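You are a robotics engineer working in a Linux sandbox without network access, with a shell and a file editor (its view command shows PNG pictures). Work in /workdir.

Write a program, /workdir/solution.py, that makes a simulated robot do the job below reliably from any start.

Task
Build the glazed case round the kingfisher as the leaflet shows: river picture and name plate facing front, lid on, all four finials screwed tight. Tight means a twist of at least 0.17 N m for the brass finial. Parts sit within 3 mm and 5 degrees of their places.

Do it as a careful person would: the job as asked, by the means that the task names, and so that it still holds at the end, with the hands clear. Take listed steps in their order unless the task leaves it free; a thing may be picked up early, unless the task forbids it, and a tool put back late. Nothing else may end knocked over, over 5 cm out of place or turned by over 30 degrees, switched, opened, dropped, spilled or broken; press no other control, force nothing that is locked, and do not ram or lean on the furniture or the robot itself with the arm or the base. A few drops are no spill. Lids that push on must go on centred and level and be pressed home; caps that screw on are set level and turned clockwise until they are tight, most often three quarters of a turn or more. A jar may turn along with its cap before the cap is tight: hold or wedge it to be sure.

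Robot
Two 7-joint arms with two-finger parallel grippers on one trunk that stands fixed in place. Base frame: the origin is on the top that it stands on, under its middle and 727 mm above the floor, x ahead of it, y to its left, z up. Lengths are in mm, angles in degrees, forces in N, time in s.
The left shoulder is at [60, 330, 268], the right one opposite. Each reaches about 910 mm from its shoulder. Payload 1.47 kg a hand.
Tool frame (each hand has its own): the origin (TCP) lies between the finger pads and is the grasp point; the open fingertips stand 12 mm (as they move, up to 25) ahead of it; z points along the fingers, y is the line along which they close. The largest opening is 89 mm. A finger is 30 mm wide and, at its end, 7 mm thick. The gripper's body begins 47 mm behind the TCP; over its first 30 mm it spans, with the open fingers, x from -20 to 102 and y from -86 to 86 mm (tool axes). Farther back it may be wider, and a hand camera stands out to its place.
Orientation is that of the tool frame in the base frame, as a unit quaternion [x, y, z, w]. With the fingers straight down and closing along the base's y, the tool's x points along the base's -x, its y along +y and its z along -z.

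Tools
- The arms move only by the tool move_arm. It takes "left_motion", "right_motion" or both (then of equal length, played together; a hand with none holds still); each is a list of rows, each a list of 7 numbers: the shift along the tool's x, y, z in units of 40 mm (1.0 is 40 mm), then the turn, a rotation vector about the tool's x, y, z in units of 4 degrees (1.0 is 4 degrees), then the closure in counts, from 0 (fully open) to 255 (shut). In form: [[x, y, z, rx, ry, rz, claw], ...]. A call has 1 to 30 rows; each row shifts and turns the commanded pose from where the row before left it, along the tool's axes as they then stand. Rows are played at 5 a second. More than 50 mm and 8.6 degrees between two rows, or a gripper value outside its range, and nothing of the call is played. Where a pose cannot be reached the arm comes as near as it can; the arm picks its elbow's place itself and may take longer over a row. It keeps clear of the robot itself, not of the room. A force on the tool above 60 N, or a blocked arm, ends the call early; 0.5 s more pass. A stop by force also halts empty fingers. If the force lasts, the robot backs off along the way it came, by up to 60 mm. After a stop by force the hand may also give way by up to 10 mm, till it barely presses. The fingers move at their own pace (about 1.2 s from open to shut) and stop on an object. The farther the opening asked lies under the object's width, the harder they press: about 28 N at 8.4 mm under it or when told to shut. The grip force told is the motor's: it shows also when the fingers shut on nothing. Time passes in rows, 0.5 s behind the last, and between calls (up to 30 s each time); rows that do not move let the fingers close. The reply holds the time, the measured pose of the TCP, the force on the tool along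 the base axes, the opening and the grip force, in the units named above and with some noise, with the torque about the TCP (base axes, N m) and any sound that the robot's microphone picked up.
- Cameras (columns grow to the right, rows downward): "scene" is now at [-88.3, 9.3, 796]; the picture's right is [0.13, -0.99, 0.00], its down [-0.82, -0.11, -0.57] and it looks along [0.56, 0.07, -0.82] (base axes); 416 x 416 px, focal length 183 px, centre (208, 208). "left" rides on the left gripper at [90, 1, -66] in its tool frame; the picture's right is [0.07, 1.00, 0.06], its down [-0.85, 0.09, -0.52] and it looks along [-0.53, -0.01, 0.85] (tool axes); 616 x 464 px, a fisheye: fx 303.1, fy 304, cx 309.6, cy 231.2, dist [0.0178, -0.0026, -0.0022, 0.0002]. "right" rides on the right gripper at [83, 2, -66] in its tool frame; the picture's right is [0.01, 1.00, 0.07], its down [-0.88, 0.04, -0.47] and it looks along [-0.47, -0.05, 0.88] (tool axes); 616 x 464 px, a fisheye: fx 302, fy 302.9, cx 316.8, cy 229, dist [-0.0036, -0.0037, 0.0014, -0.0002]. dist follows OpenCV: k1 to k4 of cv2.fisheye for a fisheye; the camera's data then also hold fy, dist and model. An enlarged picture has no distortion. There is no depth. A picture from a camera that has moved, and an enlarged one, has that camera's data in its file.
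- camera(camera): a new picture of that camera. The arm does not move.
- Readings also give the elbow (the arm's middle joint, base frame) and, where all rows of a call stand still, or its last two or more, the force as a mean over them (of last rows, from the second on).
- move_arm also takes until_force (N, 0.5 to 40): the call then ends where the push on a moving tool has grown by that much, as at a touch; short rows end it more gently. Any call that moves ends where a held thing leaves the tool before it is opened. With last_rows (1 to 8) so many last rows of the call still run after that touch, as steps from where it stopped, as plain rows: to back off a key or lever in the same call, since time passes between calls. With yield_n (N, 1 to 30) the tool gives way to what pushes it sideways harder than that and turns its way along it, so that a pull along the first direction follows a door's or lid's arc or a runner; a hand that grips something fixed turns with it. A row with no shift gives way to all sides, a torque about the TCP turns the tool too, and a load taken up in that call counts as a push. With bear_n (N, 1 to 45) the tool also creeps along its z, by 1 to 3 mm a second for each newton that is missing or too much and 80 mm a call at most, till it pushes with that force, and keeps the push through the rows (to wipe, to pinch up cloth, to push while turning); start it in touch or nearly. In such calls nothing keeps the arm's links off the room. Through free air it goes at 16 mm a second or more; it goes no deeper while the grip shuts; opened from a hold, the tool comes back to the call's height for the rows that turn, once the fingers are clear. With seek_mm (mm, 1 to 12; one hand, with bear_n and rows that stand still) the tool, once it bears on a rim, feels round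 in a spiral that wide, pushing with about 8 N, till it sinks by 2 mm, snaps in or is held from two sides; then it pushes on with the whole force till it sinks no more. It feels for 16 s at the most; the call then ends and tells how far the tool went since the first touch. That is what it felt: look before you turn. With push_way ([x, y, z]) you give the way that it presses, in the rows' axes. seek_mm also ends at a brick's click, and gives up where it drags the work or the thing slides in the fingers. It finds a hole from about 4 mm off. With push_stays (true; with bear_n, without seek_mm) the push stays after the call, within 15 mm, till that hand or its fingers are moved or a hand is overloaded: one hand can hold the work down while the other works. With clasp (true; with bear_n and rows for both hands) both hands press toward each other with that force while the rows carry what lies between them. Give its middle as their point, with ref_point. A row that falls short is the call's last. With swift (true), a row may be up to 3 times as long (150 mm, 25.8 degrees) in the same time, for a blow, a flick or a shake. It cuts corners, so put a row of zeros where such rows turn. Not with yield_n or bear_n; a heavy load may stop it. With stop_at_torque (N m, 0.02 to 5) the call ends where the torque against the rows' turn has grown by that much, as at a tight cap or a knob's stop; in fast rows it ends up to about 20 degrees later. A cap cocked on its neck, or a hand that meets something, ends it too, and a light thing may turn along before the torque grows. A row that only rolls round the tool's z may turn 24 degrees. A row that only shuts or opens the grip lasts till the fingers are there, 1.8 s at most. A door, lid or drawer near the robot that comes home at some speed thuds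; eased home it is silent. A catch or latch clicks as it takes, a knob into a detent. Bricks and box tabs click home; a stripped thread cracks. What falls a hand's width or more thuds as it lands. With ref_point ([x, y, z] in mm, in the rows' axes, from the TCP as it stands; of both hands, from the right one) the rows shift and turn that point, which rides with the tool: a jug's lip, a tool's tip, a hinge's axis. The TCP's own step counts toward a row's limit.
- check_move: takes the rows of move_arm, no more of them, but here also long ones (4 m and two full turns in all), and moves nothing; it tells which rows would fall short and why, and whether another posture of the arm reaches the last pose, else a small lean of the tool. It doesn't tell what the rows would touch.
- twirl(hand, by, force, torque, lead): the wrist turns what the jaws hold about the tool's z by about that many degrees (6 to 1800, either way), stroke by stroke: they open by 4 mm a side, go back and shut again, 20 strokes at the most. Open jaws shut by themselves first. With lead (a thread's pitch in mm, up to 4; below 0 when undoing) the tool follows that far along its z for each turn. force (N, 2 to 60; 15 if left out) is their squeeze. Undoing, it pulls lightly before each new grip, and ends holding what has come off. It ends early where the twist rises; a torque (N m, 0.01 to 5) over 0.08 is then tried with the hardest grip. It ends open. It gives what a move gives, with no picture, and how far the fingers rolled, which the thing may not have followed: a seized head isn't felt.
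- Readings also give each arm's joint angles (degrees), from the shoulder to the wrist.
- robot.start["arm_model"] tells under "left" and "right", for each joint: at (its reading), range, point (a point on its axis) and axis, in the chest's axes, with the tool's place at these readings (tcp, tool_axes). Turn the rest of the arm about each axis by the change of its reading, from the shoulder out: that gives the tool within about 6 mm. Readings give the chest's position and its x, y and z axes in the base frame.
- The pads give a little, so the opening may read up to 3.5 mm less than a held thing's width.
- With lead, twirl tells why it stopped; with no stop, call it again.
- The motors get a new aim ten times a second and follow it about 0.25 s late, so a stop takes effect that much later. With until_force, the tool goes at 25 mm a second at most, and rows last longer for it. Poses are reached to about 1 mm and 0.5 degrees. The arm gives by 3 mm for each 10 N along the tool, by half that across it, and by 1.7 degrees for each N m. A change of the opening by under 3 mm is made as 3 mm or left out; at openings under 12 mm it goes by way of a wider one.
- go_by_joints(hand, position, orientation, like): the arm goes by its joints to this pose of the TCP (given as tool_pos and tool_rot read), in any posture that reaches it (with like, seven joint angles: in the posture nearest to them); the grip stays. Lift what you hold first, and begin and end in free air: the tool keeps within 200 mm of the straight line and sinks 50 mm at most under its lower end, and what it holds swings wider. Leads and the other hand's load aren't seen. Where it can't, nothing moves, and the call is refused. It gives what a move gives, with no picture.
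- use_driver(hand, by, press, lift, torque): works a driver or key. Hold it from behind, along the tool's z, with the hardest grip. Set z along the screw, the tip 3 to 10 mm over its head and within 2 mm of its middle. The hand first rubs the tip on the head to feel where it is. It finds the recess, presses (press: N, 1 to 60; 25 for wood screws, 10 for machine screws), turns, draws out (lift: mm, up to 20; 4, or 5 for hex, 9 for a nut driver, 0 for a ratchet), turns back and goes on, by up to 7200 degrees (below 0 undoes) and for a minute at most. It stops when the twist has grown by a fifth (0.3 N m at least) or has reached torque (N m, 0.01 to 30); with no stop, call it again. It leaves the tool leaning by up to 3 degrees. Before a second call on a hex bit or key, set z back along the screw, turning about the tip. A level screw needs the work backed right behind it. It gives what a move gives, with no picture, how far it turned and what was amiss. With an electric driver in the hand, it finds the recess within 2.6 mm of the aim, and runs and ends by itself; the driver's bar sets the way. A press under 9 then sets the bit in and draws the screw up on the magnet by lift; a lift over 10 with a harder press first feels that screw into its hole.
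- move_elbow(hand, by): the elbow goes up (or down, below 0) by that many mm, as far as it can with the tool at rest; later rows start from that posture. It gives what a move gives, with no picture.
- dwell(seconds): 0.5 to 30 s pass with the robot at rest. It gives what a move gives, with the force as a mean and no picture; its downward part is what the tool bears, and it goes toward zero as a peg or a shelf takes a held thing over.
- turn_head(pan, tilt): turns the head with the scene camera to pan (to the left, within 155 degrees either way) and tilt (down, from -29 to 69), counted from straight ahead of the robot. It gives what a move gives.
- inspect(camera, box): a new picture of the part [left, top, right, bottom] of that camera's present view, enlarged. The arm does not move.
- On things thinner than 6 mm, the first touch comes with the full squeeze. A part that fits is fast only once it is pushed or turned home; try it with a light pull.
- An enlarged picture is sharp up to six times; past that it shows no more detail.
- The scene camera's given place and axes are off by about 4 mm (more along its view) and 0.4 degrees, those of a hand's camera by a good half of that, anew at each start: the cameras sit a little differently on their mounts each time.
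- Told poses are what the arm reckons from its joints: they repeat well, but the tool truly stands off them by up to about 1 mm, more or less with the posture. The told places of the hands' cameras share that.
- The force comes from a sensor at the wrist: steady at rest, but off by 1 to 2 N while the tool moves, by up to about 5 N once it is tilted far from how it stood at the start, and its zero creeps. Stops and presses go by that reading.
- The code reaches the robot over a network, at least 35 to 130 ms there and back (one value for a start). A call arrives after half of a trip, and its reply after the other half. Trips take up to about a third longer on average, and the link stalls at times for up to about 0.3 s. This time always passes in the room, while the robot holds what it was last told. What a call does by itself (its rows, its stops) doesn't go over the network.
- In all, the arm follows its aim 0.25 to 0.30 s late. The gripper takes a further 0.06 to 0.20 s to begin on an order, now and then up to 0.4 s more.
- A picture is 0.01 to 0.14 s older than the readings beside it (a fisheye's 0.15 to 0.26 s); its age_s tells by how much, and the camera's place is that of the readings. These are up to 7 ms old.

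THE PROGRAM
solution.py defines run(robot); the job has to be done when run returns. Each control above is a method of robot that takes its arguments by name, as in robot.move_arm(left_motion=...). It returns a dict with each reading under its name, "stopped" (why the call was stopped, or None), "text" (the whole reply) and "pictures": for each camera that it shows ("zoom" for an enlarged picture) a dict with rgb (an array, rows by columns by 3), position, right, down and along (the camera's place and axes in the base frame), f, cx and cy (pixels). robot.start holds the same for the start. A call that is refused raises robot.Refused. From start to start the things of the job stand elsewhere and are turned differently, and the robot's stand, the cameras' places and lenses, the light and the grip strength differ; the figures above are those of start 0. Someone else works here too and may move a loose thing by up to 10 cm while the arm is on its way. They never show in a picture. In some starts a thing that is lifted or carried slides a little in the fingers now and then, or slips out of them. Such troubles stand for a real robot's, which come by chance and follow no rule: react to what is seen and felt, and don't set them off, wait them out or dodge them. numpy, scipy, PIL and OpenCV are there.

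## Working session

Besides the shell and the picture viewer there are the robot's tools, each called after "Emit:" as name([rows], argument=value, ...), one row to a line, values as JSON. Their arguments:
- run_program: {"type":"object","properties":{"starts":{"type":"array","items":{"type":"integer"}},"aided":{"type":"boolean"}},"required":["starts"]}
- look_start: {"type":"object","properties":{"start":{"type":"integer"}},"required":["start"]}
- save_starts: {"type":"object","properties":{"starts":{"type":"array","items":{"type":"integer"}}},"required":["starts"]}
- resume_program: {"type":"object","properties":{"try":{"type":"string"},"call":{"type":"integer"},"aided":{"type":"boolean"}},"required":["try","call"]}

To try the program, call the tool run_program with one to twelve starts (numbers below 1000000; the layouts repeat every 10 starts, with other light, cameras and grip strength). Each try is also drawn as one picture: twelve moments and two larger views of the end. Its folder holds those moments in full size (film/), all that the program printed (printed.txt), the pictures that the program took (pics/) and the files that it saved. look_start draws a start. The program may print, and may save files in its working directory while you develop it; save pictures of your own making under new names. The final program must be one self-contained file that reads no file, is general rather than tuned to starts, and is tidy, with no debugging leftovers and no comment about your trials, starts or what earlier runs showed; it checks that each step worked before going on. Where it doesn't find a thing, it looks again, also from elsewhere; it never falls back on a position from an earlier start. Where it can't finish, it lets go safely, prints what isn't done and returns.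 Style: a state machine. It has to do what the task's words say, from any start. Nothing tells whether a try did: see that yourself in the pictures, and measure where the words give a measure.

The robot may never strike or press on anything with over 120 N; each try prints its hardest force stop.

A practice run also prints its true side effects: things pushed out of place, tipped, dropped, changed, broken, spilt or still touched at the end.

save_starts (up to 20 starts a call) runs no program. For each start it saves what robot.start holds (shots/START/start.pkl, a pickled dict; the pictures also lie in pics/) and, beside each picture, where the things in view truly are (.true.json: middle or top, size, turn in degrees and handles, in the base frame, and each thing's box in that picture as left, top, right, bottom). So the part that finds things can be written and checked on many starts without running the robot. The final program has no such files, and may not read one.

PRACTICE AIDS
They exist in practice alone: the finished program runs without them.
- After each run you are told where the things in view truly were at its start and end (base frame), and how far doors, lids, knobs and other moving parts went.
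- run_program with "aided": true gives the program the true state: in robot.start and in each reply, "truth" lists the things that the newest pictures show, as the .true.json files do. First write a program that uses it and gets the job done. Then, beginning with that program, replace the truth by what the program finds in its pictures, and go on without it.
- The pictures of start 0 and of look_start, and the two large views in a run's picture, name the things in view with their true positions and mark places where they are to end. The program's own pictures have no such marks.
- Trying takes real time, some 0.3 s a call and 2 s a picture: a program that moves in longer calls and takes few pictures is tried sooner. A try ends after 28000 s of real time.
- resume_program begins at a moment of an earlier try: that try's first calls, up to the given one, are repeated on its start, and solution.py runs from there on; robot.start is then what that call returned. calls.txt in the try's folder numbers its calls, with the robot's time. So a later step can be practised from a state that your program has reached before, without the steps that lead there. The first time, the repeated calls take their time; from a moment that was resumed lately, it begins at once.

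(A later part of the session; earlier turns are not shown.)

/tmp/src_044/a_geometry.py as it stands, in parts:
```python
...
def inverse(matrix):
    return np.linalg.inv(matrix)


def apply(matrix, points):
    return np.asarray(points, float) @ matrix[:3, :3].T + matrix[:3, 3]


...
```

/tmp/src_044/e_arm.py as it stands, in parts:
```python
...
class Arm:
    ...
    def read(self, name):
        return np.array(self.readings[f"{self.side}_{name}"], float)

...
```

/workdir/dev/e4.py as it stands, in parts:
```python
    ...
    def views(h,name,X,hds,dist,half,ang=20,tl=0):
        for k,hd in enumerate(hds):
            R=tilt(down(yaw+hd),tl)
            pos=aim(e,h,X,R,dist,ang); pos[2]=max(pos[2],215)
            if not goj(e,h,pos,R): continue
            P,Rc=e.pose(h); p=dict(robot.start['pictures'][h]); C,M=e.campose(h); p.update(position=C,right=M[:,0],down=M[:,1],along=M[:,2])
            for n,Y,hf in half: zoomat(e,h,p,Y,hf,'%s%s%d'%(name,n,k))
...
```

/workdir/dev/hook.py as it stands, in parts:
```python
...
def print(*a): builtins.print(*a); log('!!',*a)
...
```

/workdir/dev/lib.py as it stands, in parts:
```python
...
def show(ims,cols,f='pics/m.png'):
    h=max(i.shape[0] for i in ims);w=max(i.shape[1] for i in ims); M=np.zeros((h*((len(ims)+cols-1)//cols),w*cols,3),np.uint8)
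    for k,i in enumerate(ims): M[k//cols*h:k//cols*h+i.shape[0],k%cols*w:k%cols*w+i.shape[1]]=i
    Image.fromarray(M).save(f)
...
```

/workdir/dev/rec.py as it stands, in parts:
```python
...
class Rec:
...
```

```bash
cd /workdir && cat dev/hook.py && cat dev/rec.py && cat dev/lib.py && cat dev/x_resume.py; ls runs/045_start155/pics | tail -50 | head -30
```

```text
# ======== development harness
import pickle,time,traceback,builtins
np.set_printoptions(precision=1,suppress=True,linewidth=200)
class H: job=None; views=[]; fits=[]; t0=time.time(); calls=0; state=''; f=None; snaps=[]; truth={}
def log(*a):
    builtins.print(*a,file=H.f,flush=True)
def print(*a): builtins.print(*a); log('!!',*a)
def sname(sh):
    b=H.job.bench
    if sh is MAST: return 'mast'
    if sh is LEAFLET: return 'leaflet'
    if b:
        if sh is b.plinth: return 'plinth'
        for k in b.kinds:
            if sh is k.shape: return k.name
            if sh is k.stand: return 'stand '+k.name
    return getattr(sh,'hand',None)
_hs=hand_shape
def hand_shape(o):
    s=_hs(o); s.hand=o; return s
_call=Arm.call
def call(self,control,**kw):
    H.calls+=1
    try: r=_call(self,control,**kw)
    finally:
        if control in('move_arm','twirl') or (control=='go_by_joints' and self.readings.get('stopped')):
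            b=H.job.bench; T=self.tool; p=T[:3,3] if b is None else apply(inverse(b.case),T[:3,3])
            t=self.readings['text']; extra=' | '.join(l for l in t.split('\n') if l.startswith(('stopped','fingers rolled','sound','heard','note','twirl')))
            log('    #%d %s %s P'%(H.calls,self.side[0],control[:4]),p,'F',self.read('ft_force'),'w',self.width,self.read('joint angles')[[0,1,2,6]].round() if H.state=='screw' else '',kw.get('until_force',''),extra.replace('the force on the tool changed by as much as was asked; the commanded pose now lies on the row\'s line, as far along as the tool got','touch')[:260])
        pr=self.readings.get('hardest press of base, trunk or arm so far')
        if pr!=getattr(H,'press',None): H.press=pr; print('PRESS',pr,'call',H.calls,self.side,control,H.state,self.read('joint angles'),self.other.read('joint angles'))
        T=self.readings.get('truth')
        for t in (T['things'] if isinstance(T,dict) else T) or []:
            k=(t['name'],tuple(np.round(t['centre'])),t.get('tilt'))
            if k not in H.truth: H.truth[k]=(H.calls,t)
    return r
Arm.call=call
_look=Arm.look
_vi=View.__init__
def vi(self,picture,*a): H.pic=picture; _vi(self,picture,*a)
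View.__init__=vi
def look(self,*a,**k):
    v=_look(self,*a,**k); p=H.pic; v.id=len(H.views)
    H.views.append(dict(jpg=cv2.imencode('.jpg',np.clip(np.round(p['rgb']),0,255).astype(np.uint8)[...,::-1],[1,96,cv2.IMWRITE_JPEG_SAMPLING_FACTOR,cv2.IMWRITE_JPEG_SAMPLING_FACTOR_444])[1],f=p['f'],cx=p['cx'],cy=p['cy'],camera=v.camera,grey=v.grey,source=v.source,screens=[(sname(s),P) for s,P in v.screens],call=H.calls,state=H.state,truth=self.readings.get('truth')))
    return v
Arm.look=look
_refine=refine
def refine(views,shape,place,spread,reach,screens=(),slack=.2,pivot=None):
    Q,q=_refine(views,shape,place,spread,reach,screens,slack,pivot); n=sname(shape)
    if H.mute: return Q,q
    return note(views,shape,place,spread,reach,screens,slack,pivot,Q,q)
H.mute=False
_gauge=Job.gauge
def gauge(self,views,doubt):
    p=self.plan; k=p.part.kind; P=p.part.place; H.mute=True
    try: _gauge(self,views,doubt)
    finally:
        H.mute=False; S=self.bench.solids(p.part)
        note(views,k.shape,P,np.array([4*doubt,.8,4*doubt,*k.wobble])*(1,1,1,1,doubt,1),10*doubt,S,k.slack,p.arm.tool@pose(15*UP),p.part.place,_refine(views,k.shape,p.part.place,[.001]*6,1.9,S,k.slack)[1])
Job.gauge=gauge
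def note(views,shape,place,spread,reach,screens,slack,pivot,Q,q):
    n=sname(shape)
    if n and H.state not in('survey','search','find_plinth'):
        H.fits.append(dict(views=[(v.id,v.camera) for v in views],name=n,place=place,spread=spread,reach=reach,screens=[(sname(s),P) for s,P in screens],slack=slack,pivot=pivot,Q=Q,q=q,state=H.state))
        F=pose(apply(place,shape.middle),heading_of(H.job.bench.case[:,0])) if pivot is None else pivot; D=inverse(F)@Q@inverse(place)@F
        log('  fit%d %s v%s q %.2f'%(len(H.fits)-1,n,[v.id for v in views],q),D[:3,3],turn_between(pose(),D))
    return Q,q
def wrap(name):
    f=getattr(Job,name)
    def g(self):
        H.state=name; p=self.plan
        log('%s %s #%d t %.0f real %.0f'%(name.upper(),p.part.kind.name if p and name!='choose' else '',H.calls,self.readings['time'],time.time()-H.t0))
        if self.bench and name in('choose','recover','screw','insert'):
            b=self.bench; H.snaps.append(dict(state=name,call=H.calls,case=b.case,scale=b.scale,trays=b.trays,parts=[(q.kind.name,q.place,q.seat) for q in b.parts],stands=[(sname(s),P) for s,P in b.stands],
                arms=[(a.bias,a.correction,a.grey,a.aim,a.opening) for a in self.arms],plan=p and p.part in b.parts and (p.arm.side,b.parts.index(p.part),p.grasp,p.width,p.home,p.seat)))
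        if name=='screw' and not SCREW: p.seat=shifted(p.seat,UP*p.part.kind.thread*.999); p.part.kind.seats[[length((s-p.seat)[:2,3])<1 for s in p.part.kind.seats].index(True)]=p.seat; return self.release
        r=f(self); p=self.plan
        if name=='find_plinth' and self.bench: log('  scale %.4f'%self.bench.scale,self.bench.case[:3,3],[a.bias for a in self.arms],[np.round(a.grey,2).tolist() for a in self.arms])
        if name in('survey','search'): log('  ',[(q.kind.name[:3],*np.round(apply(inverse(self.bench.case),q.place[:3,3])).astype(int).tolist(),round(tilt_of(q.place))) for q in self.bench.loose()])
        if name=='choose' and r==self.approach and p.aside is not None: log('  plan',p.arm.side,p.part.kind.name,'lean 999 room 0 0 ASIDE')
        elif name=='choose' and r==self.approach: log('  plan',p.arm.side,p.part.kind.name,'lean %.0f'%(180-tilt_of(p.grasp)),'room %.1f %.1f'%tuple(max(0,clearance(P@q.grasp,q.opening,self.bench.obstacles(p.part))) for P,q in((p.home,p),(self.bench.case@(p.relay or p).seat,p.relay or p))),(p.relay or p).seat[:3,3],'RELAY' if p.relay else '')
        if r in(self.release,self.screw) and name!='screw': log('  height %.1f'%self.height())
        return r
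    g.__name__=name; setattr(Job,name,g)
for n in 'wake find_plinth survey search choose approach pick lift lay_aside present hand_over carry align insert press screw release verify finish recover give_up'.split(): wrap(n)
def run(robot):
    H.f=open('log.txt','w'); H.views=[];H.fits=[];H.snaps=[];H.truth={};H.calls=0;H.t0=time.time()
    try:
        H.job=Job(robot); H.job.run()
    except Exception: print(traceback.format_exc()[-900:])
    finally:
        pickle.dump(dict(views=H.views,fits=H.fits,snaps=H.snaps,truth=list(H.truth.values()),scale=H.job.bench and H.job.bench.scale,start={k:v for k,v in robot.start.items()}),open('rec.pkl','wb'))
        print('sim %.0f real %.0f'%(H.job.readings['time'],time.time()-H.t0),'press',H.job.readings.get('hardest press of base, trunk or arm so far'))
exec(open('dev/lib.py').read())
import re
class Rec:
    def __init__(self,name):
        self.dir=glob.glob(f'runs/{name}*')[0]; self.__dict__.update(pickle.load(open(glob.glob(f'runs/{name}*/rec.pkl')[0],'rb')))
        self.K={k.name:k for k in part_kinds(self.scale or .95)}; self.plinth=plinth_shape(self.scale or .95)
    def shape(self,n): return hand_shape(n) if not isinstance(n,str) else MAST if n=='mast' else LEAFLET if n=='leaflet' else Shape([np.r_[box(240,100,-8,0,(200,335)),box(240,15,0,260,(200,440))]],clear=True) if n=='easel' else self.plinth if n=='plinth' else self.K[n[6:]].stand if n.startswith('stand') else self.K[n].shape
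    def scr(self,S): return [(self.shape(n),P) for n,P in S]
    def view(self,i,camera=None):
        r=self.views[i]; v=View(dict(r,rgb=cv2.imdecode(r['jpg'],1)[...,::-1]),r['camera'],self.scr(r['screens']),r['grey'],r['source']); v.id=i
        if camera is not None: v.move(camera@inverse(v.camera))
        return v
    def args(self,i):
        f=self.fits[i]; return dict(views=[self.view(*a) for a in f['views']],shape=self.shape(f['name']),place=f['place'],spread=f['spread'],reach=f['reach'],screens=self.scr(f['screens']),slack=f['slack'],pivot=f['pivot'])
    def ov(self,i,crop=True,size=450,Q=None):
        a=self.args(i); return [overlay(v,[(a['shape'],self.fits[i]['Q'] if Q is None else Q)],a['screens'],crop,size) for v in a['views']]
    def job(self,k):
        S=self.snaps[k]; J=Job(type('R',(),dict(start=self.start))); B=J.bench=Bench(S['case'],S['scale']); B.kinds=list(self.K.values()); B.plinth=self.plinth; B.trays=S['trays']
        B.parts=[Part(self.K[n],P,s) for n,P,s in S['parts']]; B.stands=self.scr(S['stands'])
        for a,x in zip(J.arms,S['arms']): a.bias,a.correction,a.grey,a.aim,a.opening=x
        if S['plan']: side,i,*m=S["plan"]; J.plan=Plan(J.arms[side=="right"],B.parts[i],*m)
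        return J
NAMES={'kingfisher name plate':'name plate','river pebble':'pebble','reed tuft':'reed tuft','kingfisher':'kingfisher','grooved pillar':'pillar','painted backdrop':'backdrop','wide pane':'wide pane','narrow pane':'narrow pane','case lid':'lid','brass finial':'finial'}
def runs(*pats): return [os.path.basename(os.path.dirname(f)) for p in pats for f in sorted(glob.glob(f'runs/{p}*/rec.pkl'))]
def bench_of(R):
    t=[t for c,t in R.truth if t['name']=='case plinth'][0]
    m=re.search(r'scale \S+ \[(.*?)\]',open(R.dir+'/log.txt').read())
    return Bench(pose([float(x) for x in m[1].split()],t['yaw']),R.scale)
def things(R,ids):
    T={(t['name'],tuple(t['centre'])):t for i in ids for t in R.views[i]['truth'] or []}; out=[]
    for t in T.values():
        if t['name'] in NAMES and all(length(np.subtract(t['centre'],u['centre']))>6 for u in out): out.append(dict(t,kind=NAMES[t['name']]))
    return out
def ids_of(R,state): return [i for i,v in enumerate(R.views) if v['state']==state]
import sys,pickle,glob,time,os
import numpy as np, cv2
from PIL import Image
np.set_printoptions(precision=2,suppress=True,linewidth=170)
for f in sorted(glob.glob('/workdir/src/[a-y]_*.py')): exec(compile(open(f).read(),f,'exec'))
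def overlay(v,items,screens=(),crop=None,size=500):
    im=np.clip(v.image/WHITE*255,0,255).astype(np.uint8); P=[]
    for shape,place in items:
        t=Track(v,shape,place,1.5,screens)
        if len(t.points): P.append((t.pixels,t.normals,(t.weights*np.exp(-.5*(t.offsets/np.hypot(.2,.6/t.zoom)[:,None])**2)).max(1)))
    o=np.zeros(2);w=N=len(im)
    if crop and P:
        A=np.vstack([p[0] for p in P]); w=int(min(N,(A.max(0)-A.min(0)).max()*1.15+20)); o=np.clip((A.max(0)+A.min(0))/2-w/2,0,N-w).astype(int)
    o=o.astype(int);k=size/w; im=cv2.resize(im[o[1]:o[1]+w,o[0]:o[0]+w],(size,size),interpolation=cv2.INTER_CUBIC if k>1 else cv2.INTER_AREA)
    for px,n,g in P:
        for p,q in zip(px,g): cv2.circle(im,tuple(int(round(c*16)) for c in (p-o+.5)*k-.5),12,(0,255,0) if q>.3 else (255,0,255),-1,cv2.LINE_AA,4)
    return im
def show(ims,cols,f='pics/m.png'):
    h=max(i.shape[0] for i in ims);w=max(i.shape[1] for i in ims); M=np.zeros((h*((len(ims)+cols-1)//cols),w*cols,3),np.uint8)
    for k,i in enumerate(ims): M[k//cols*h:k//cols*h+i.shape[0],k%cols*w:k%cols*w+i.shape[1]]=i
    Image.fromarray(M).save(f)
CAL=pickle.load(open('/workdir/dev/cal7.pkl','rb'))
def old(f,h,cal=True):
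    """exploration picture as a View in design units, plinth frame, z=0 on the tray"""
    p,_,l=pickle.load(open(f,'rb')); x=CAL[h]
    T=np.eye(4);T[:3,:3]=Rotation.from_quat(l[h+'_tool_rot']).as_matrix();T[:3,3]=l[h+'_tool_pos']
    C=np.eye(4);C[:3,:3]=np.c_[p['right'],p['down'],p['along']];C[:3,3]=p['position']
    if not cal: return View(p,C)
    C[:3,:3]=Rotation.from_rotvec(T[:3,:3]@np.radians(x[3:6])).as_matrix()@C[:3,:3]; C[:3,3]+=T[:3,:3]@x[:3]
    K=inverse(pose(x[6:9],x[9])); C=K@C;T=K@T
    for M in(C,T): M[:3,3]=M[:3,3]/.928+UP*38
    return View(p,C)

def run(robot):
    H.f=open('log.txt','w'); H.views=[];H.fits=[];H.snaps=[];H.truth={};H.calls=0;H.t0=time.time()
    R=pickle.load(open('/workdir/runs/%s/rec.pkl'%TRY,'rb')); S=[s for s in R['snaps'] if s['call']==CALL][-1]
    robot.start.update({k:v for k,v in R['start'].items() if k not in robot.start or k=='pictures'})
    J=H.job=Job(robot); B=J.bench=Bench(S['case'],S['scale']); B.trays=S['trays']; K={k.name:k for k in B.kinds}; J.surveys=1
    for a in J.arms:
        T=pose(R['start'][a.side+'_tool_pos']); T[:3,:3]=Rotation.from_quat(R['start'][a.side+'_tool_rot']).as_matrix(); a.mount=inverse(T)@camera_pose(R['start']['pictures'][a.side])
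    B.parts=[Part(K[n],P,s) for n,P,s in S['parts']]; B.stands=[(MAST if n=='mast' else LEAFLET if n=='leaflet' else K[n[6:]].stand,P) for n,P in S['stands']]
    for a,x in zip(J.arms,S['arms']): a.bias,a.correction,a.grey,a.aim,a.opening=x
    if S['plan']: side,i,*m=S["plan"]; J.plan=Plan(J.arms[side=="right"],B.parts[i],*m)
    del R; wake=J.wake
    def first():
        J.wake=wake; PRE(J); return getattr(J,S['state'])
    J.wake=first
    try: J.run()
    except Exception: print(traceback.format_exc()[-900:])
    print('sim %.0f real %.0f'%(J.readings['time'],time.time()-H.t0),'press',J.readings.get('hardest press of base, trunk or arm so far'))
435_zoom.json
435_zoom.png
436_zoom.json
436_zoom.png
446_zoom.json
446_zoom.png
447_zoom.json
447_zoom.png
448_zoom.json
448_zoom.png
452_zoom.json
452_zoom.png
455_zoom.json
455_zoom.png
470_zoom.json
470_zoom.png
472_zoom.json
472_zoom.png
473_zoom.json
473_zoom.png
477_zoom.json
477_zoom.png
479_zoom.json
479_zoom.png
480_zoom.json
480_zoom.png
484_zoom.json
484_zoom.png
486_zoom.json
486_zoom.png
```

```bash
cd /workdir && cat > /tmp/a.py <<'E'
exec(open('dev/rec.py').read())
R=Rec('045_start155')
ims=[cv2.resize(cv2.imdecode(R.views[i]['jpg'],1)[...,::-1],(480,480)) for i in (85,86,88,89,90,91)]
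show(ims,3)
S=[s for s in R.snaps if s['call']==407][-1]
C=inverse(S['case'])
for n,P,s in S['parts']: print(n,apply(C,P[:3,3]),s is not None)
for n,P in S['stands']: print(n,apply(C,P[:3,3]))
E
python /tmp/a.py; cat src/f_plan.py
```

```text
lid [251.24 121.12   7.85] False
backdrop [-195.08   82.89    3.36] False
wide pane [-232.23  151.4     4.01] False
narrow pane [-338.99   82.69    4.13] False
narrow pane [-338.56    8.26    4.47] False
pillar [-232.02    3.95   -0.52] False
pillar [78.71 47.79 30.31] True
pillar [ 79.53 -48.41  30.22] True
pillar [-172.15  -72.29   -0.4 ] False
name plate [  0.39 -71.15  26.46] True
pebble [-39.06 -11.44  34.58] True
kingfisher [10.79  0.22 34.76] True
reed tuft [50.24 20.45 35.54] True
finial [324.01  13.31   0.13] False
finial [204.06  13.34   0.2 ] False
finial [167.73   4.89  -0.06] False
finial [262.45   9.14   0.21] False
mast [-337.76  271.8    -5.06]
leaflet [432.92 343.53  -6.94]
stand lid [251.24 121.12   0.  ]
stand backdrop [-195.08   82.89    0.  ]
stand wide pane [-232.23  151.4     0.  ]
stand narrow pane [-338.99   82.69    0.  ]
stand narrow pane [-338.56    8.26    0.  ]
stand pillar [-232.02    3.95    0.  ]
stand pillar [-175.06  -10.82    0.  ]
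stand pillar [-223.04  -42.83    0.  ]
stand pillar [-172.15  -72.29    0.  ]
stand name plate [-333.93  -70.46    0.  ]
stand pebble [325.58 -64.67   0.  ]
stand kingfisher [186.17 -64.5    0.  ]
stand reed tuft [260.43 -64.55   0.  ]
# ---------------------------------------------------------------------------------- planning

TRANSIT = 290.0     # the least height of the TCP over the tray on the way between two places
GAPE = 12.0         # how much wider than a part the fingers open
BITE = 14.0         # how far the fingers reach over the rim of a fallen pane
STAND_OFF = 110.0   # from how far a hand closes in on a part that the other holds
LOWEST = 33.0       # the least height at which a part is carried
CELL = 5.0          # of height maps


@dataclass
class Plan:
    """How one hand takes a part and where it brings it."""
    arm: Arm
    part: Part
    grasp: np.ndarray           # the tool's pose in the part's frame
    width: float                # of the part, between the fingers
    home: np.ndarray            # the part's pose where it is taken
    seat: np.ndarray = None     # the part's pose in the case's frame
    relay: "Plan" = None        # in place of a seat: the plan of the hand that takes a fallen part over
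    aside: np.ndarray = None    # in place of both: the pose in which a part that is hemmed in is laid down
    cant: float = 0.0           # how much steeper than a fallen pane the fingers come in; it yields as it is lifted

    @property
    def rescue(self):
        return self.seat is None

    @property
    def opening(self):
        cos, sin, _ = direction(abs(self.cant))
        return opening_for(self.width / cos + BITE * sin, self.rescue)

    @property
    def canted(self):
        """The turn from the grasp to the pose in which the fingers shut."""
        hinge = (FINGERTIP - BITE / 2) * UP
        return pose(hinge, roll=self.cant) @ pose(-hinge)


def opening_for(width, rescue=False):
    return min(width + GAPE * (0.65 if rescue else 1), WIDEST)


def cheapest(options, count=None):
    """Tuples that begin with a cost, in its order."""
    return sorted(options, key=lambda option: option[0])[:count]


def lifted(bench, arm, kind, place, grasp):
    """The tool pose right over that place, high enough for the part in hand to pass over the case."""
    tool = place @ grasp
    hang = tool[2, 3] - kind.shape.bottom(place)
    rise = UP * (bench.floor + max(TRANSIT, ROD_TIP * bench.scale + 28 + hang) - tool[2, 3])
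    return arm.stretched(shifted(tool, rise), place[:3, 3] + rise)


def crowding(arm, tools, opening):
    """How much nearer than the robot allows the hand comes to its own column and to the other arm's shoulder."""
    points = np.vstack([apply(tool, hand_shape(round(opening)).corners) for tool in tools])
    points = points[points[:, 2] < 420, :2]
    return sum(radius - length(points - owner.chain.shoulder[:2]).min(initial=radius)
               for owner, radius in ((arm, 85), (arm.other, 132)))


def strain(arm, way, opening):
    """The cost of a way up from a place; None beyond the arm's limits.

    It grows toward these, and as the upper arm sinks toward the leaflet that stands under it.
    """
    joints = [arm.chain.solve(tool) for tool in way]
    if any(angles is None or abs(angles[6]) > 160 for angles in joints):
        return None
    bend = max(68 - joints[1][3], 0) / 4 + max(joints[0][3] - 166, 0) / 2 + max(joints[0][1] - 47, 0)
    return abs(joints[0][6]) / 100 + bend + crowding(arm, way, opening)


def holds(shape, grasp, width):
    """Whether the shape lies between the pads in that grasp, and clear of the rest of the hand."""
    x, y, z = (skin := apply(inverse(grasp), shape.skin)).T
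    on_pads = (np.abs(x) < 11) & (np.abs(y) > 0.3 * width) & (np.abs(z - fingertip(width) + 16) < 13.5)
    return on_pads.any() and hand_shape(round(width) + 2).gap(skin).min() > -2


def hand_gap(grasp, width, other_grasp, other_width):
    """How near two hands come that hold the same part."""
    points = apply(inverse(grasp) @ other_grasp, hand_shape(round(other_width)).skin)
    return hand_shape(round(width)).gap(points[length(points) < 150]).min()


def meetings(bench, arm, grasp, other_grasp):
    """The costs and poses of a part high over the tray's back in which both hands reach it, each from its side."""
    point, frame = apply(bench.trays[1], (0, 90, TRANSIT + 50)), pose()
    frame[:3, :3] = Rotation.align_vectors([(1, 0, 0)], [(grasp - other_grasp)[:3, 2]])[0].as_matrix()
    for heading, roll in itertools.product((60, 90, 120), range(0, 360, 30)):
        place = pose(point, -arm.sign * heading, 0, roll) @ frame @ pose(-(grasp + other_grasp)[:3, 3] / 2)
        tools = place @ grasp, place @ other_grasp, place @ other_grasp @ pose(-STAND_OFF * UP)
        if max(tool[2, 2] for tool in tools) < 0.15:
            joints = [owner.chain.solve(tool, 15) for owner, tool in zip((arm, arm.other, arm.other), tools)]
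            if all(angles is not None and abs(angles[5]) > 15 for angles in joints):
                yield np.sum(np.abs(joints)[:, [4, 6]] / (90, 150)) + sum(tool[2, 2] for tool in tools), place


def height_map(points, half):
    """The highest of the points over each cell of a square round the origin."""
    heights = np.full((2 * half + 1,) * 2, -1e3)
    np.maximum.at(heights, cell_of(points, half), points[:, 2])
    return heights


def cell_of(points, half):
    return tuple(np.int16(points[..., axis] / CELL + half + 0.5).clip(0, 2 * half) for axis in (0, 1))


def peril(ways):
    """A measure of the harm that a fall does on ways (case's frame); the table ends just in front of the tray."""
    _, y, z = np.moveaxis(np.linspace(ways[:-1], ways[1:], 7)[1::2], -1, 0)
    front, back = (np.exp(-margin.clip(0) / (15 + 0.45 * z)).mean(0) for margin in (y + 90, 190 - y))
    return (length(np.diff(ways, axis=0)) * (0.03 + front + 0.25 * back)).sum(0)


def low_way(bench, plan):
    """Tool poses that take the part in hand toward its seat in two legs, low and far from the table's edge."""
    arm, back = plan.arm, inverse(bench.case)
    skin = apply(back @ arm.aim @ inverse(plan.grasp), plan.part.kind.shape.skin)
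    foot = np.r_[skin[:, :2].mean(0), skin[:, 2].min()]
    belly = height_map(foot - np.r_[skin, apply(back @ arm.aim, hand_shape(round(plan.width)).skin)], 45)
    ground = grey_dilation(height_map(apply(back, bench.obstacles(but=plan.part)), 100), size=5)
    least = (grey_dilation(ground, footprint=belly > -1e3, structure=belly) + 15).clip(max(foot[2], LOWEST))

    def tool_at(point):
        return shifted(arm.aim, bench.case[:3, :3] @ (point - foot))

    def in_reach(spot):
        tools = tool_at(spot), at_height(tool_at(spot), bench.floor + TRANSIT + 35)
        return strain(arm, tools, plan.width) is not None and not crowding(arm, tools, plan.width)

    spots = foot + 35 * np.array(list(itertools.product(range(-14, 15), range(8), [0])))
    spots = np.array([foot] + [spot for spot in spots if abs(spot[0]) < 360 and spot[1] < 160 and in_reach(spot)])
    legs = np.array([least[cell_of(np.linspace(spot, spots, 64), 100)].max(0) for spot in spots])
    bend, end = np.indices(legs.shape).reshape(2, -1)
    ways = spots[[0 * bend, 0 * bend, bend, bend, end, end, end]]
    ways[1:3, :, 2], ways[3:5, :, 2], ways[5:, :, 2] = legs[0, bend], legs[bend, end], ROD_TIP * bench.scale + 28
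    ways[6, :, :2] = plan.seat[:2, 3]
    way = ways[:5, peril(ways).argmin()]
    return [tool_at(point) for before, point in zip(way, way[1:]) if length(point - before) > 3]


class Planner:
    """Chooses the part, arm and grasp for a seat that leave the most room. Shuns blocked (arm, tool pose) pairs."""

    def __init__(self, bench, arms, kind, seat, blocked):
        self.bench, self.arms, self.kind, self.blocked = bench, arms, kind, blocked
        self.turns = [pose(yaw=yaw) for yaw in range(0, 360, kind.symmetry)]
        target, loose = bench.case @ seat, bench.loose(kind)
        in_the_way = [part for part in loose if length((part.place - target)[:2, 3]) < 30]
        self.clouds = {part: bench.obstacles(but=part) for part in in_the_way or loose}
        cloud = next(iter(self.clouds.values()))
        self.puts = [(grasp, width, self.best_turns(target, grasp, width, cloud, kind.entry + 20))
                     for grasp, width in [*kind.grasps, *kind.second_grasps]]

    def plan(self):
        for way in (self.direct, self.relayed, self.aside):
            for _, plan in cheapest(option for part in self.clouds for option in way(part)):
                return plan
        raise Setback(f"no hand can take the {self.kind.name} to its place")

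    def costs(self, place, grasp, opening, cloud, stroke, brush=0.0):
        """The cost of that grasp at that place, with each arm that reaches there; it may brush things by so much."""
        tool = place @ grasp
        room = clearance(tool, opening, cloud) + brush if tilt_of(tool) > 128 else 0
        for arm in self.arms if room > 0 else ():
            way = tool, shifted(tool, stroke * UP), lifted(self.bench, arm, self.kind, place, grasp)
            cost, eye = strain(arm, way, opening), arm.mount[:3, 3]
            bans = sum(arm is who and length(apply(where, eye) - apply(tool, eye)) < 40 for who, where in self.blocked)
            if cost is not None:
                yield cost + 60 / (room + 1) + 8 * bans, arm

    def best_turns(self, place, grasp, width, *details):
        """For each arm that reaches there: the cost and the best of the part's like poses."""
        places = [place @ turn for turn in self.turns]
        if tilt_of(place) > UPRIGHT:
            hand, ground = hand_shape(round(width)), self.kind.shape.bottom(place)
            places = [turned for turned in places if hand.bottom(turned @ grasp) > ground + 2]
        options = cheapest((cost, arm, turned) for turned in places
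                           for cost, arm in self.costs(turned, grasp, opening_for(width), *details))
        return {arm: (cost, turned) for cost, arm, turned in reversed(options)}

    def direct(self, part):
        """Costs and plans by which one hand takes the part to the seat."""
        bench = self.bench
        for grasp, width, puts in self.puts[:len(self.kind.grasps)]:
            picks = self.best_turns(part.place, grasp, width, self.clouds[part], 60) if puts else {}
            for arm, (cost, place) in picks.items():
                if arm in puts:
                    x, y, _ = apply(inverse(bench.case), place[:3, 3])
                    cost += puts[arm][0] + self.kind.lean(grasp) / 8 + length(grasp[:2, 3]) / 12 - y / 30
                    cost += 3.5 * (arm.sign * x * bench.case[1, 0] < 0)
                    yield cost, Plan(arm, part, grasp, width, place, inverse(bench.case) @ puts[arm][1])

    def clasps(self, part, waist, width, step, brush):
        """Costs and plans by which a hand takes a lying part from above, round that waist."""
        shape, hand, waist = self.kind.shape, hand_shape(round(width)), part.place @ waist
        ground, cloud = shape.bottom(part.place), self.clouds[part]
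        cloud, depth = cloud[cloud[:, 2] > ground + 3], min(shape.high[1] + 2, 7)
        for turn, lean in itertools.product(range(0, 360, step), range(-36, 37, 9)):
            across = waist[:3, :3] @ direction(turn)
            if abs(across[2]) < np.sin(np.radians(min(step / 2, 35))):
                tool = frame_of(waist[:3, 3], across, unit(across * across[2] - UP))
                tool = tool @ pose(pitch=lean) @ pose(UP * (depth - fingertip(width)))
                tool = shifted(tool, UP * max(ground - 1 - hand.bottom(tool), 0))
                plan = Plan(None, part, inverse(part.place) @ tool, width, part.place)
                if holds(shape, plan.grasp, width):
                    for cost, arm in self.costs(part.place, plan.grasp, plan.opening, cloud, 60, brush):
                        yield cost + abs(lean) / 6, replace(plan, arm=arm)

    def pinches(self, part, point, brush):
        """Costs and plans by which a hand takes a fallen pane by its faces, at that point of its rim."""
        shape, cloud = self.kind.shape, self.clouds[part]
        inward = unit(np.isclose(point, shape.low) - 1.0 * np.isclose(point, shape.high))
        off_centre = length(np.cross(point - shape.middle, inward))
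        for side, cant in itertools.product((-1, 1), range(-48, 49, 12)):
            grasp = frame_of(point + (BITE - FINGERTIP) * inward, (0, side, 0), inward)
            plan = Plan(None, part, grasp, 2 * shape.high[1], part.place, cant=cant)
            if hand_shape(round(plan.opening)).bottom(part.place @ grasp @ plan.canted) > self.bench.floor + 1:
                for cost, arm in self.costs(part.place, grasp @ plan.canted, plan.opening, cloud, 60, brush):
                    yield cost + abs(cant) / 12 + off_centre / 20, replace(plan, arm=arm)

    def rescues(self, part, brush=0.0):
        """Costs and plans by which a hand picks up a fallen part: the best few for each way to hold it."""
        ways = [self.clasps(part, *waist, brush) for waist in self.kind.waists if waist[1] < WIDEST - 2]
        ways += [self.pinches(part, point, brush) for point in rim_of(self.kind.shape, 4) if self.kind.sheet]
        return [option for way in ways for option in cheapest(way, 8)]

    def takers(self, giver):
        """Costs and plans by which the other hand takes the part from the giver's, and on to the seat."""
        arm = giver.arm.other
        for (grasp, width, puts), turn in itertools.product(self.puts, self.turns):
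            if arm in puts and (self.kind.symmetry > 90 or abs((turn @ grasp)[:, 1] @ giver.grasp[:, 1]) < 0.09):
                gap = hand_gap(giver.grasp, giver.width, turn @ grasp, width)
                seat = inverse(self.bench.case) @ puts[arm][1] @ inverse(turn)
                if gap > 0.5:
                    cost = puts[arm][0] + self.kind.lean(grasp) / 8 + 8 / gap
                    yield cost, Plan(arm, giver.part, turn @ grasp, width, None, seat)

    def relays(self, givers):
        """The likeliest of the givers' costs and plans, each with the plan of the hand that takes the part over."""
        flip = self.kind.turned(0, 180)
        flipped = [(cost, replace(plan, home=plan.home @ flip, grasp=flip @ plan.grasp)) for cost, plan in givers]
        pairs = [(cost + more, giver, taker) for cost, giver in givers + flipped * self.kind.reversible
                 for more, taker in cheapest(self.takers(giver), 2)]
        for cost, giver, taker in cheapest(pairs, 24):
            for more, place in cheapest(meetings(self.bench, giver.arm, giver.grasp, taker.grasp), 1):
                yield cost + more, replace(giver, relay=replace(taker, home=place))

    def relayed(self, part):
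        """Costs and plans by which one hand picks the part up and the other takes it to the seat."""
        return self.relays(self.rescues(part))

    def aside(self, part):
        """Costs and plans by which a part that is hemmed in is laid on the free felt behind the case."""
        shape, cloud = self.kind.shape, self.clouds[part]
        spot, foot = apply(self.bench.trays[1], (0, 100, 0)), apply(part.place, shape.middle)
        foot[2] = shape.bottom(part.place)
        places = [pose(spot, yaw) @ pose(-foot) @ part.place for yaw in range(0, 360, 30)]
        rooms = [(shape.gap(apply(inverse(place), cloud)).min(), place) for place in places]
        givers = [(cost, plan) for cost, plan in self.rescues(part, brush=2.5) if not plan.cant]
        for (cost, plan), (room, place) in itertools.product(cheapest(givers, 6), rooms):
            if room > 10 and length(spot - foot) > 30:
                for more, arm in self.costs(place, plan.grasp, plan.opening, cloud, 60):
                    if arm is plan.arm:
                        yield cost + more - room / 10, replace(plan, aside=place)


def plan_watch(arm, part, point, seated):
    """Where an arm best sees the part in the other hand and the point under it, clear of that hand's way down."""
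    worker, options = arm.other, []
    postures = (worker.read("joint angles"), worker.chain.solve(seated))
    bones = np.vstack([worker.bones(joints) for joints in postures if joints is not None])
    back = inverse(worker.tool)
    skin = apply(back @ part.place, part.kind.shape.skin[::3])
    for heading, distance in itertools.product(range(40, 171, 10), (340, 400)):
        tool = arm.vantage(point, arm.sign * heading, 76, distance)
        joints = arm.chain.solve(tool, margin=10)
        if joints is not None and length(arm.bones(joints)[:, None] - bones).min() > 190:
            eye = apply(back @ tool, arm.mount[:3, 3])
            shown = 1 - hand_shape(round(worker.width)).hides(skin, eye).mean()
            options.append((np.sqrt(shown) * (0.5 + min(abs(unit(eye)[1]), 0.8)) - distance / 4000, tool))
    return max(options, key=lambda option: option[0], default=(0, None))[1]
```

View /workdir/pics/m.png

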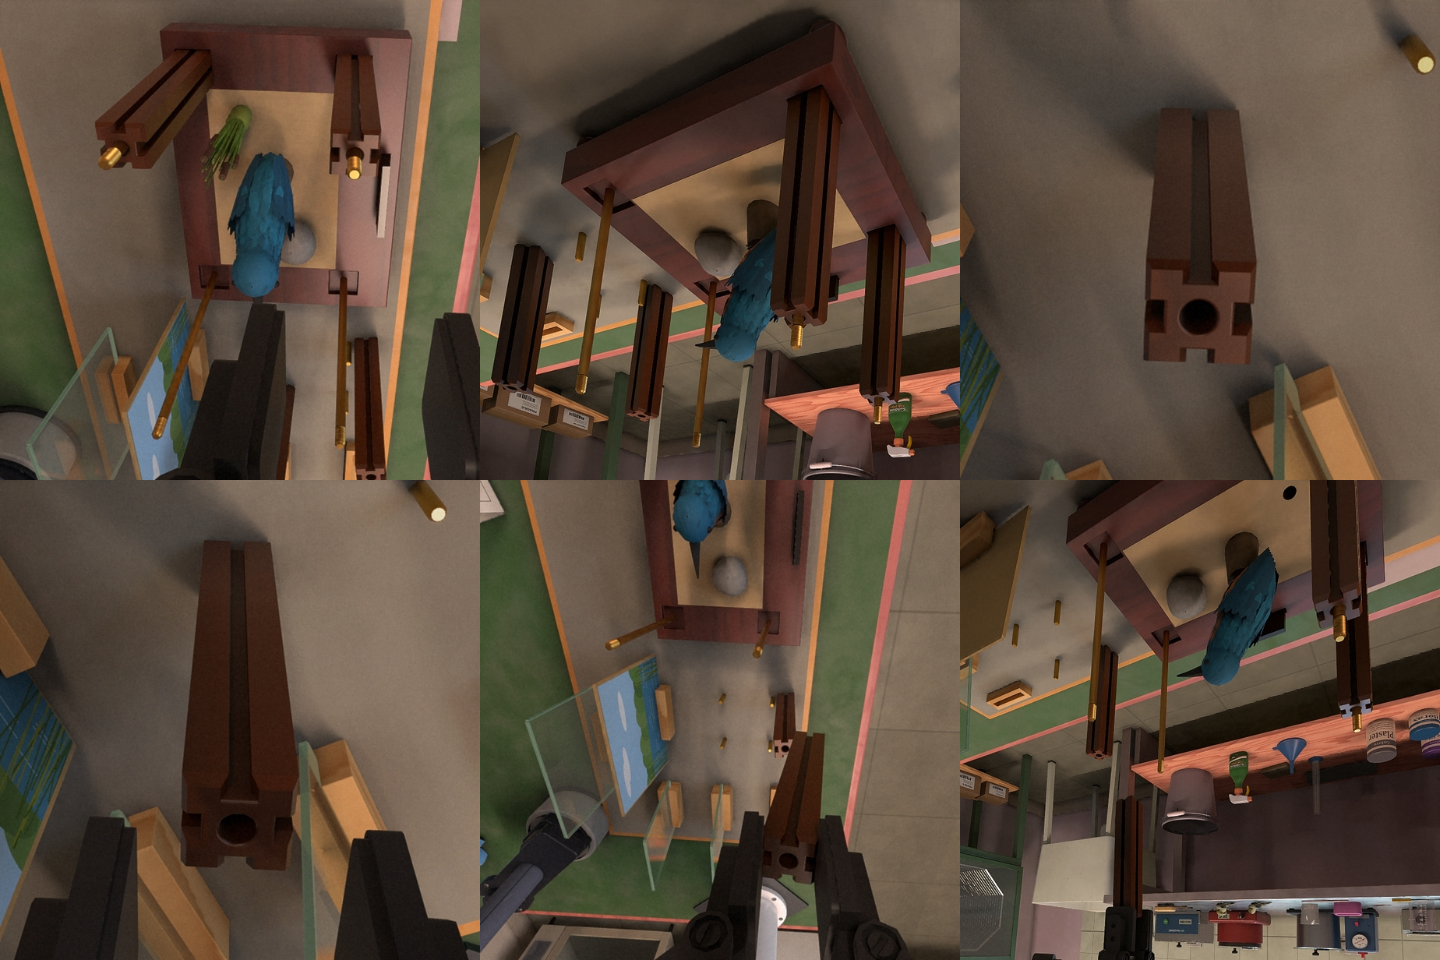

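```bash
cd /workdir && n=$(grep -n "^PICK backdrop" runs/045_start157/log.txt | head -1 | cut -d: -f1); cut -c1-150 runs/045_start157/log.txt | sed -n "$((n-8)),$((n+60))p"; echo ...; grep -n -E "backdrop v|^!!|height" runs/045_start157/log.txt | cut -c1-150 | sed -n 8,50p;  grep -E "pillar v" runs/045_start157/log.txt | cut -c1-120
```

```text
CHOOSE  #492 t 572 real 775
  plan right backdrop lean 0 room 15.4 16.1 [-0.  48.2 34.6] 
APPROACH backdrop #492 t 572 real 775
    #494 r move P [-79.1  47.8 290. ] F [0.4 0.2 0.1] w 14.4   
  fit112 backdrop v[110] q 0.97 [ 0.4  1.1 -0. ] [-0.4  0.   0. ]
    #498 r move P [-194.3   91.2  163.3] F [ 0.3  0.5 -0.2] w 14.4   
  fit113 backdrop v[111] q 0.94 [-0.5  0.  -0. ] [-0.1  0.  -0.3]
    #501 r move P [-194.2   91.3  163.7] F [ 0.   0.3 -0.3] w 14.4   
PICK backdrop #501 t 584 real 785
    #502 r move P [-195.1   89.1  119.8] F [0.4 0.2 0.6] w 14.4  6 
    #503 r move P [-195.1   89.   119.6] F [0.8 0.1 0.2] w 2.9   
LIFT backdrop #503 t 588 real 791
    #504 r move P [-194.7   90.7  145.2] F [ 0.7  0.4 -0.5] w 2.9   
CARRY backdrop #504 t 589 real 795
    #505 r move P [-195.3   90.7  316.5] F [ 0.3  0.5 -0.7] w 2.9   
ALIGN backdrop #507 t 595 real 804
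  fit114 plinth v[112, 113, 114] q 0.71 [-0.1 -0.4  0.1] [ 0. -0. -0.]
  fit115 plinth v[112] q 0.83 [0.3 0.1 0.3] [-0.  0.  0.]
  fit116 plinth v[113, 114] q 0.68 [-0.3 -0.4 -0.2] [ 0.1  0.  -0.1]
  fit117 backdrop v[112, 113, 114] q 0.51 [ 0.1  0.2 -0.9] [-0.   0.1  0.2]
    #513 r move P [  0.2  48.6 294. ] F [ 0.6  0.4 -0.3] w 2.9   
  fit118 plinth v[115] q 0.82 [0.  0.2 0.4] [ 0. -0.  0.]
  fit119 plinth v[116, 117] q 0.70 [-0.3 -0.3 -0. ] [ 0.1  0.  -0.1]
  fit120 backdrop v[115, 116, 117] q 0.68 [ 0.7 -2.2  1. ] [0.2 0.  1.5]
    #518 r move P [ -1.2  46.3 274.7] F [ 0.4  0.2 -0.2] w 2.9  6 
INSERT backdrop #518 t 604 real 825
    #519 r move P [ -1.2  46.3 274.9] F [ 0.4  0.2 -0.3] w 2.9   
    #520 r move P [ -1.   46.3 270.6] F [0.5 0.2 0.7] w 2.9  4 stopped in row 5 (right hand): touch
    #521 r move P [ -1.1  46.  275.8] F [ 0.8  0.  -0.6] w 2.9   
    #522 r move P [ -2.6  45.9 275.4] F [ 0.8  0.6 -0.6] w 2.9   
    #523 r move P [ -2.1  46.2 270.6] F [0.5 0.2 0.9] w 2.9  4 stopped in row 5 (right hand): touch
    #524 r move P [ -2.6  46.1 274.4] F [ 0.4  0.  -0.4] w 2.9   
    #525 r move P [ -0.4  46.1 274.6] F [ 0.1  0.  -0.2] w 2.9   
    #526 r move P [ -0.5  46.1 270.5] F [0.6 0.4 0.7] w 2.9  4 stopped in row 4 (right hand): touch
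    #527 r move P [ -0.2  46.7 275.3] F [ 0.4  0.2 -0.4] w 2.9   
    #528 r move P [ -1.1  47.7 275.2] F [ 0.2  0.2 -0.4] w 2.9   
    #529 r move P [ -1.7  46.7 274.9] F [ 0.6  0.2 -0.5] w 2.9   
    #530 r move P [ -1.   47.6 274.7] F [ 0.5  0.2 -0.5] w 2.9   
    #531 r move P [ -1.1  47.4 274.8] F [ 0.5  0.2 -0.5] w 2.9   
    #532 r move P [ -1.2  46.7 270.4] F [0.2 0.1 1. ] w 2.9  4 stopped in row 5 (right hand): touch
    #533 r move P [ -1.5  46.8 275. ] F [ 0.7  0.5 -0.6] w 2.9   
    #534 r move P [ -1.7  45.2 275. ] F [ 0.5  0.1 -0.6] w 2.9   
    #535 r move P [ -1.5  45.  270.3] F [0.5 0.1 1. ] w 2.9  4 stopped in row 5 (right hand): touch
    #536 r move P [ -1.6  45.  275.4] F [ 0.5  0.  -0.4] w 2.9   
    #537 r move P [ -3.8  46.1 275.1] F [ 0.5  0.3 -0.2] w 2.9   
    #538 r move P [ -3.4  45.9 270.3] F [0.7 0.4 0.6] w 2.9  4 stopped in row 5 (right hand): touch
    #539 r move P [ -4.3  46.  275.2] F [ 0.3  0.4 -0.2] w 2.9   
    #540 r move P [  1.   46.3 275.2] F [ 0.4  0.1 -0.1] w 2.9   
    #541 r move P [  1.4  46.5 270.3] F [0.5 0.3 0.6] w 2.9  4 stopped in row 5 (right hand): touch
    #542 r move P [  1.   46.3 275.2] F [ 0.7  0.5 -0.5] w 2.9   
    #543 r move P [ -2.7  48.8 275.1] F [ 0.4  0.3 -0.2] w 2.9   
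    #544 r move P [ -3.4  47.9 274.8] F [ 0.5  0.4 -0.4] w 2.9   
    #545 r move P [ -1.8  47.4 274.9] F [ 0.3  0.8 -0.5] w 2.9   
    #546 r move P [ -2.6  48.4 274.6] F [ 0.3  0.4 -0.4] w 2.9   
    #547 r move P [ -2.4  48.1 270.3] F [0.4 0.3 0.3] w 2.9  4 stopped in row 5 (right hand): touch
    #548 r move P [ -2.7  48.1 275.3] F [ 0.4  0.3 -0.4] w 2.9   
    #549 r move P [ -0.1  44.1 274.8] F [ 0.2  0.5 -0.5] w 2.9   
    #550 r move P [ -0.1  43.8 270.2] F [0.2 0.  0.7] w 2.9  4 stopped in row 5 (right hand): touch
    #551 r move P [ -0.4  43.8 275.3] F [ 0.5  0.2 -0.5] w 2.9   
    #552 r move P [ -2.6  44.5 274.8] F [ 0.4  0.1 -0.2] w 2.9   
    #553 r move P [ -2.3  44.3 270.1] F [0.6 0.3 0.4] w 2.9  4 stopped in row 5 (right hand): touch
    #554 r move P [ -2.3  44.4 275.4] F [ 0.8  0.2 -0.6] w 2.9   
    #555 r move P [  0.   48.  274.9] F [ 0.3 -0.2 -0.5] w 2.9   
    #556 r move P [  0.   48.  270.3] F [0.7 0.2 0.8] w 2.9  4 stopped in row 5 (right hand): touch
    #557 r move P [ -0.5  47.8 274.9] F [ 0.5  0.2 -0.3] w 2.9   
    #558 r move P [ -5.   45.6 274.6] F [ 0.7  0.4 -0.7] w 2.9   
    #559 r move P [ -4.9  45.5 274.9] F [ 0.7  0.4 -0.4] w 2.9   
    #560 r move P [ -5.8  46.4 274.8] F [ 1.   0.5 -0.2] w 2.9   
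    #561 r move P [ -5.8  46.3 274.8] F [ 0.9  0.5 -0.2] w 2.9   
...
374:  height -0.4
389:  fit112 backdrop v[110] q 0.97 [ 0.4  1.1 -0. ] [-0.4  0.   0. ]
391:  fit113 backdrop v[111] q 0.94 [-0.5  0.  -0. ] [-0.1  0.  -0.3]
404:  fit117 backdrop v[112, 113, 114] q 0.51 [ 0.1  0.2 -0.9] [-0.   0.1  0.2]
408:  fit120 backdrop v[115, 116, 117] q 0.68 [ 0.7 -2.2  1. ] [0.2 0.  1.5]
460:!! insert: the backdrop does not find its way in
468:  fit124 backdrop v[118, 119, 120] q 0.54 [ 0.6 -0.3 -1.5] [ 0.2 -0.6  0.1]
472:  fit127 backdrop v[121, 122, 123] q 0.59 [-0.6 -0.4  2.1] [-0.3  0.1 -0.1]
538:!! insert: the backdrop does not find its way in
546:  fit131 backdrop v[124, 125, 126] q 0.55 [ 0.3  0.2 -1.4] [ 0.2 -0.6  0.1]
550:  fit134 backdrop v[127, 128, 129] q 0.57 [-0.5  0.4  2. ] [-0.2  0.1 -0.1]
603:!! insert: the backdrop does not find its way in
611:  fit138 backdrop v[130, 131, 132] q 0.52 [-0.   0.1 -1.5] [ 0.5 -0.6  0.1]
615:  fit141 backdrop v[133, 134, 135] q 0.59 [-0.4 -0.5  2.6] [-0.5  0.1 -0.1]
683:!! insert: the backdrop does not find its way in
691:  fit145 backdrop v[136, 137, 138] q 0.53 [ 0.4  0.6 -1.5] [ 0.5 -0.8  0.1]
695:  fit148 backdrop v[139, 140, 141] q 0.60 [-0.6 -0.7  2.1] [0.5 0.1 0. ]
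762:!! insert: the backdrop does not find its way in
770:  fit152 backdrop v[142, 143, 144] q 0.52 [ 0.4  0.  -0. ] [-0.4 -0.2 -0.1]
774:  fit155 backdrop v[145, 146, 147] q 0.57 [-0.6 -0.1  0.2] [-0.7 -0.1  0. ]
832:  height 0.8
841:  fit159 backdrop v[148, 149, 150] q 0.72 [ 0.  -0.2  0.2] [0.1 0.2 0.6]
842:  fit160 backdrop v[148, 149, 150] q 0.71 [ 0.  -0.2  0.2] [0.1 0.2 0.6]
875:  height -0.3
919:  height -0.2
968:  height -0.1
1015:  height 0.4
1062:  height 5.9
1106:  height 6.0
1149:  height 5.7
1193:  height 6.0
1207:!! The case is built and all four finials are tight.
1208:!! sim 1456 real 2242 press None
  fit56 pillar v[66] q 0.94 [-0.3  0.1 -0. ] [-0.  -0.3  0.4]
  fit57 pillar v[67] q 0.85 [-0.3 -0.5 -0.1] [-0. -0. -0.]
  fit61 pillar v[68, 69, 70] q 0.84 [ 0.8 -0.2 -0.5] [-0.3 -0.2 -0.1]
  fit64 pillar v[71, 72, 73] q 0.83 [ 0.1 -0.   0.4] [-0.  -0.  -0.1]
  fit68 pillar v[74, 75, 76] q 0.85 [ 0.6 -0.2 -0.8] [-0.  -0.  -0.1]
  fit69 pillar v[74, 75, 76] q 0.85 [ 0.6 -0.2 -0.9] [-0.  -0.  -0.1]
  fit70 pillar v[77] q 0.91 [-0.1 -0.1  0. ] [-0.1  0.   0.5]
  fit71 pillar v[78] q 0.91 [ 0.2 -0.2 -0.1] [-0.  -0.   0.3]
  fit75 pillar v[79, 80, 81] q 0.87 [-0.   0.1 -0. ] [-0.   0.2 -0.2]
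  fit78 pillar v[82, 83, 84] q 0.87 [ 0.1 -0.3  0.2] [ 0.  -0.2 -0.1]
  fit82 pillar v[85, 86, 87] q 0.84 [ 0.   0.  -0.7] [-0.  0.  0.]
  fit83 pillar v[85, 86, 87] q 0.84 [ 0.   0.  -0.7] [-0.  0.  0.]
  fit84 pillar v[88] q 0.94 [-0.2 -0.4 -0. ] [-0.2 -0.   0.8]
  fit85 pillar v[89] q 0.93 [-0.3  0.1  0. ] [-0.  0.  0.]
  fit89 pillar v[90, 91, 92] q 0.83 [ 0.9 -0.1 -0.4] [-0.1 -0.2 -0. ]
  fit92 pillar v[93, 94, 95] q 0.83 [-0.5 -0.3 -0.1] [-0.   0.   0.2]
  fit96 pillar v[96, 97, 98] q 0.86 [ 0.4  0.1 -0.8] [ 0.  -0.  -0.1]
  fit97 pillar v[96, 97, 98] q 0.86 [ 0.4  0.1 -0.8] [ 0.  -0.  -0.1]
  fit98 pillar v[99] q 0.93 [ 0.  -0.2 -0.1] [-0.1  0.   0.2]
  fit99 pillar v[100] q 0.89 [-0.1 -0.3 -0.1] [ 0.   0.2 -0. ]
  fit103 pillar v[101, 102, 103] q 0.85 [ 0.1 -0.3 -1. ] [-0.3 -0.1 -0.1]
  fit106 pillar v[104, 105, 106] q 0.86 [ 0.2  0.1 -0.2] [ 0. -0. -0.]
  fit110 pillar v[107, 108, 109] q 0.84 [ 0.2  0.3 -1. ] [-0.1  0.   0. ]
  fit111 pillar v[107, 108, 109] q 0.84 [ 0.2  0.3 -1. ] [-0.1  0.   0. ]
```

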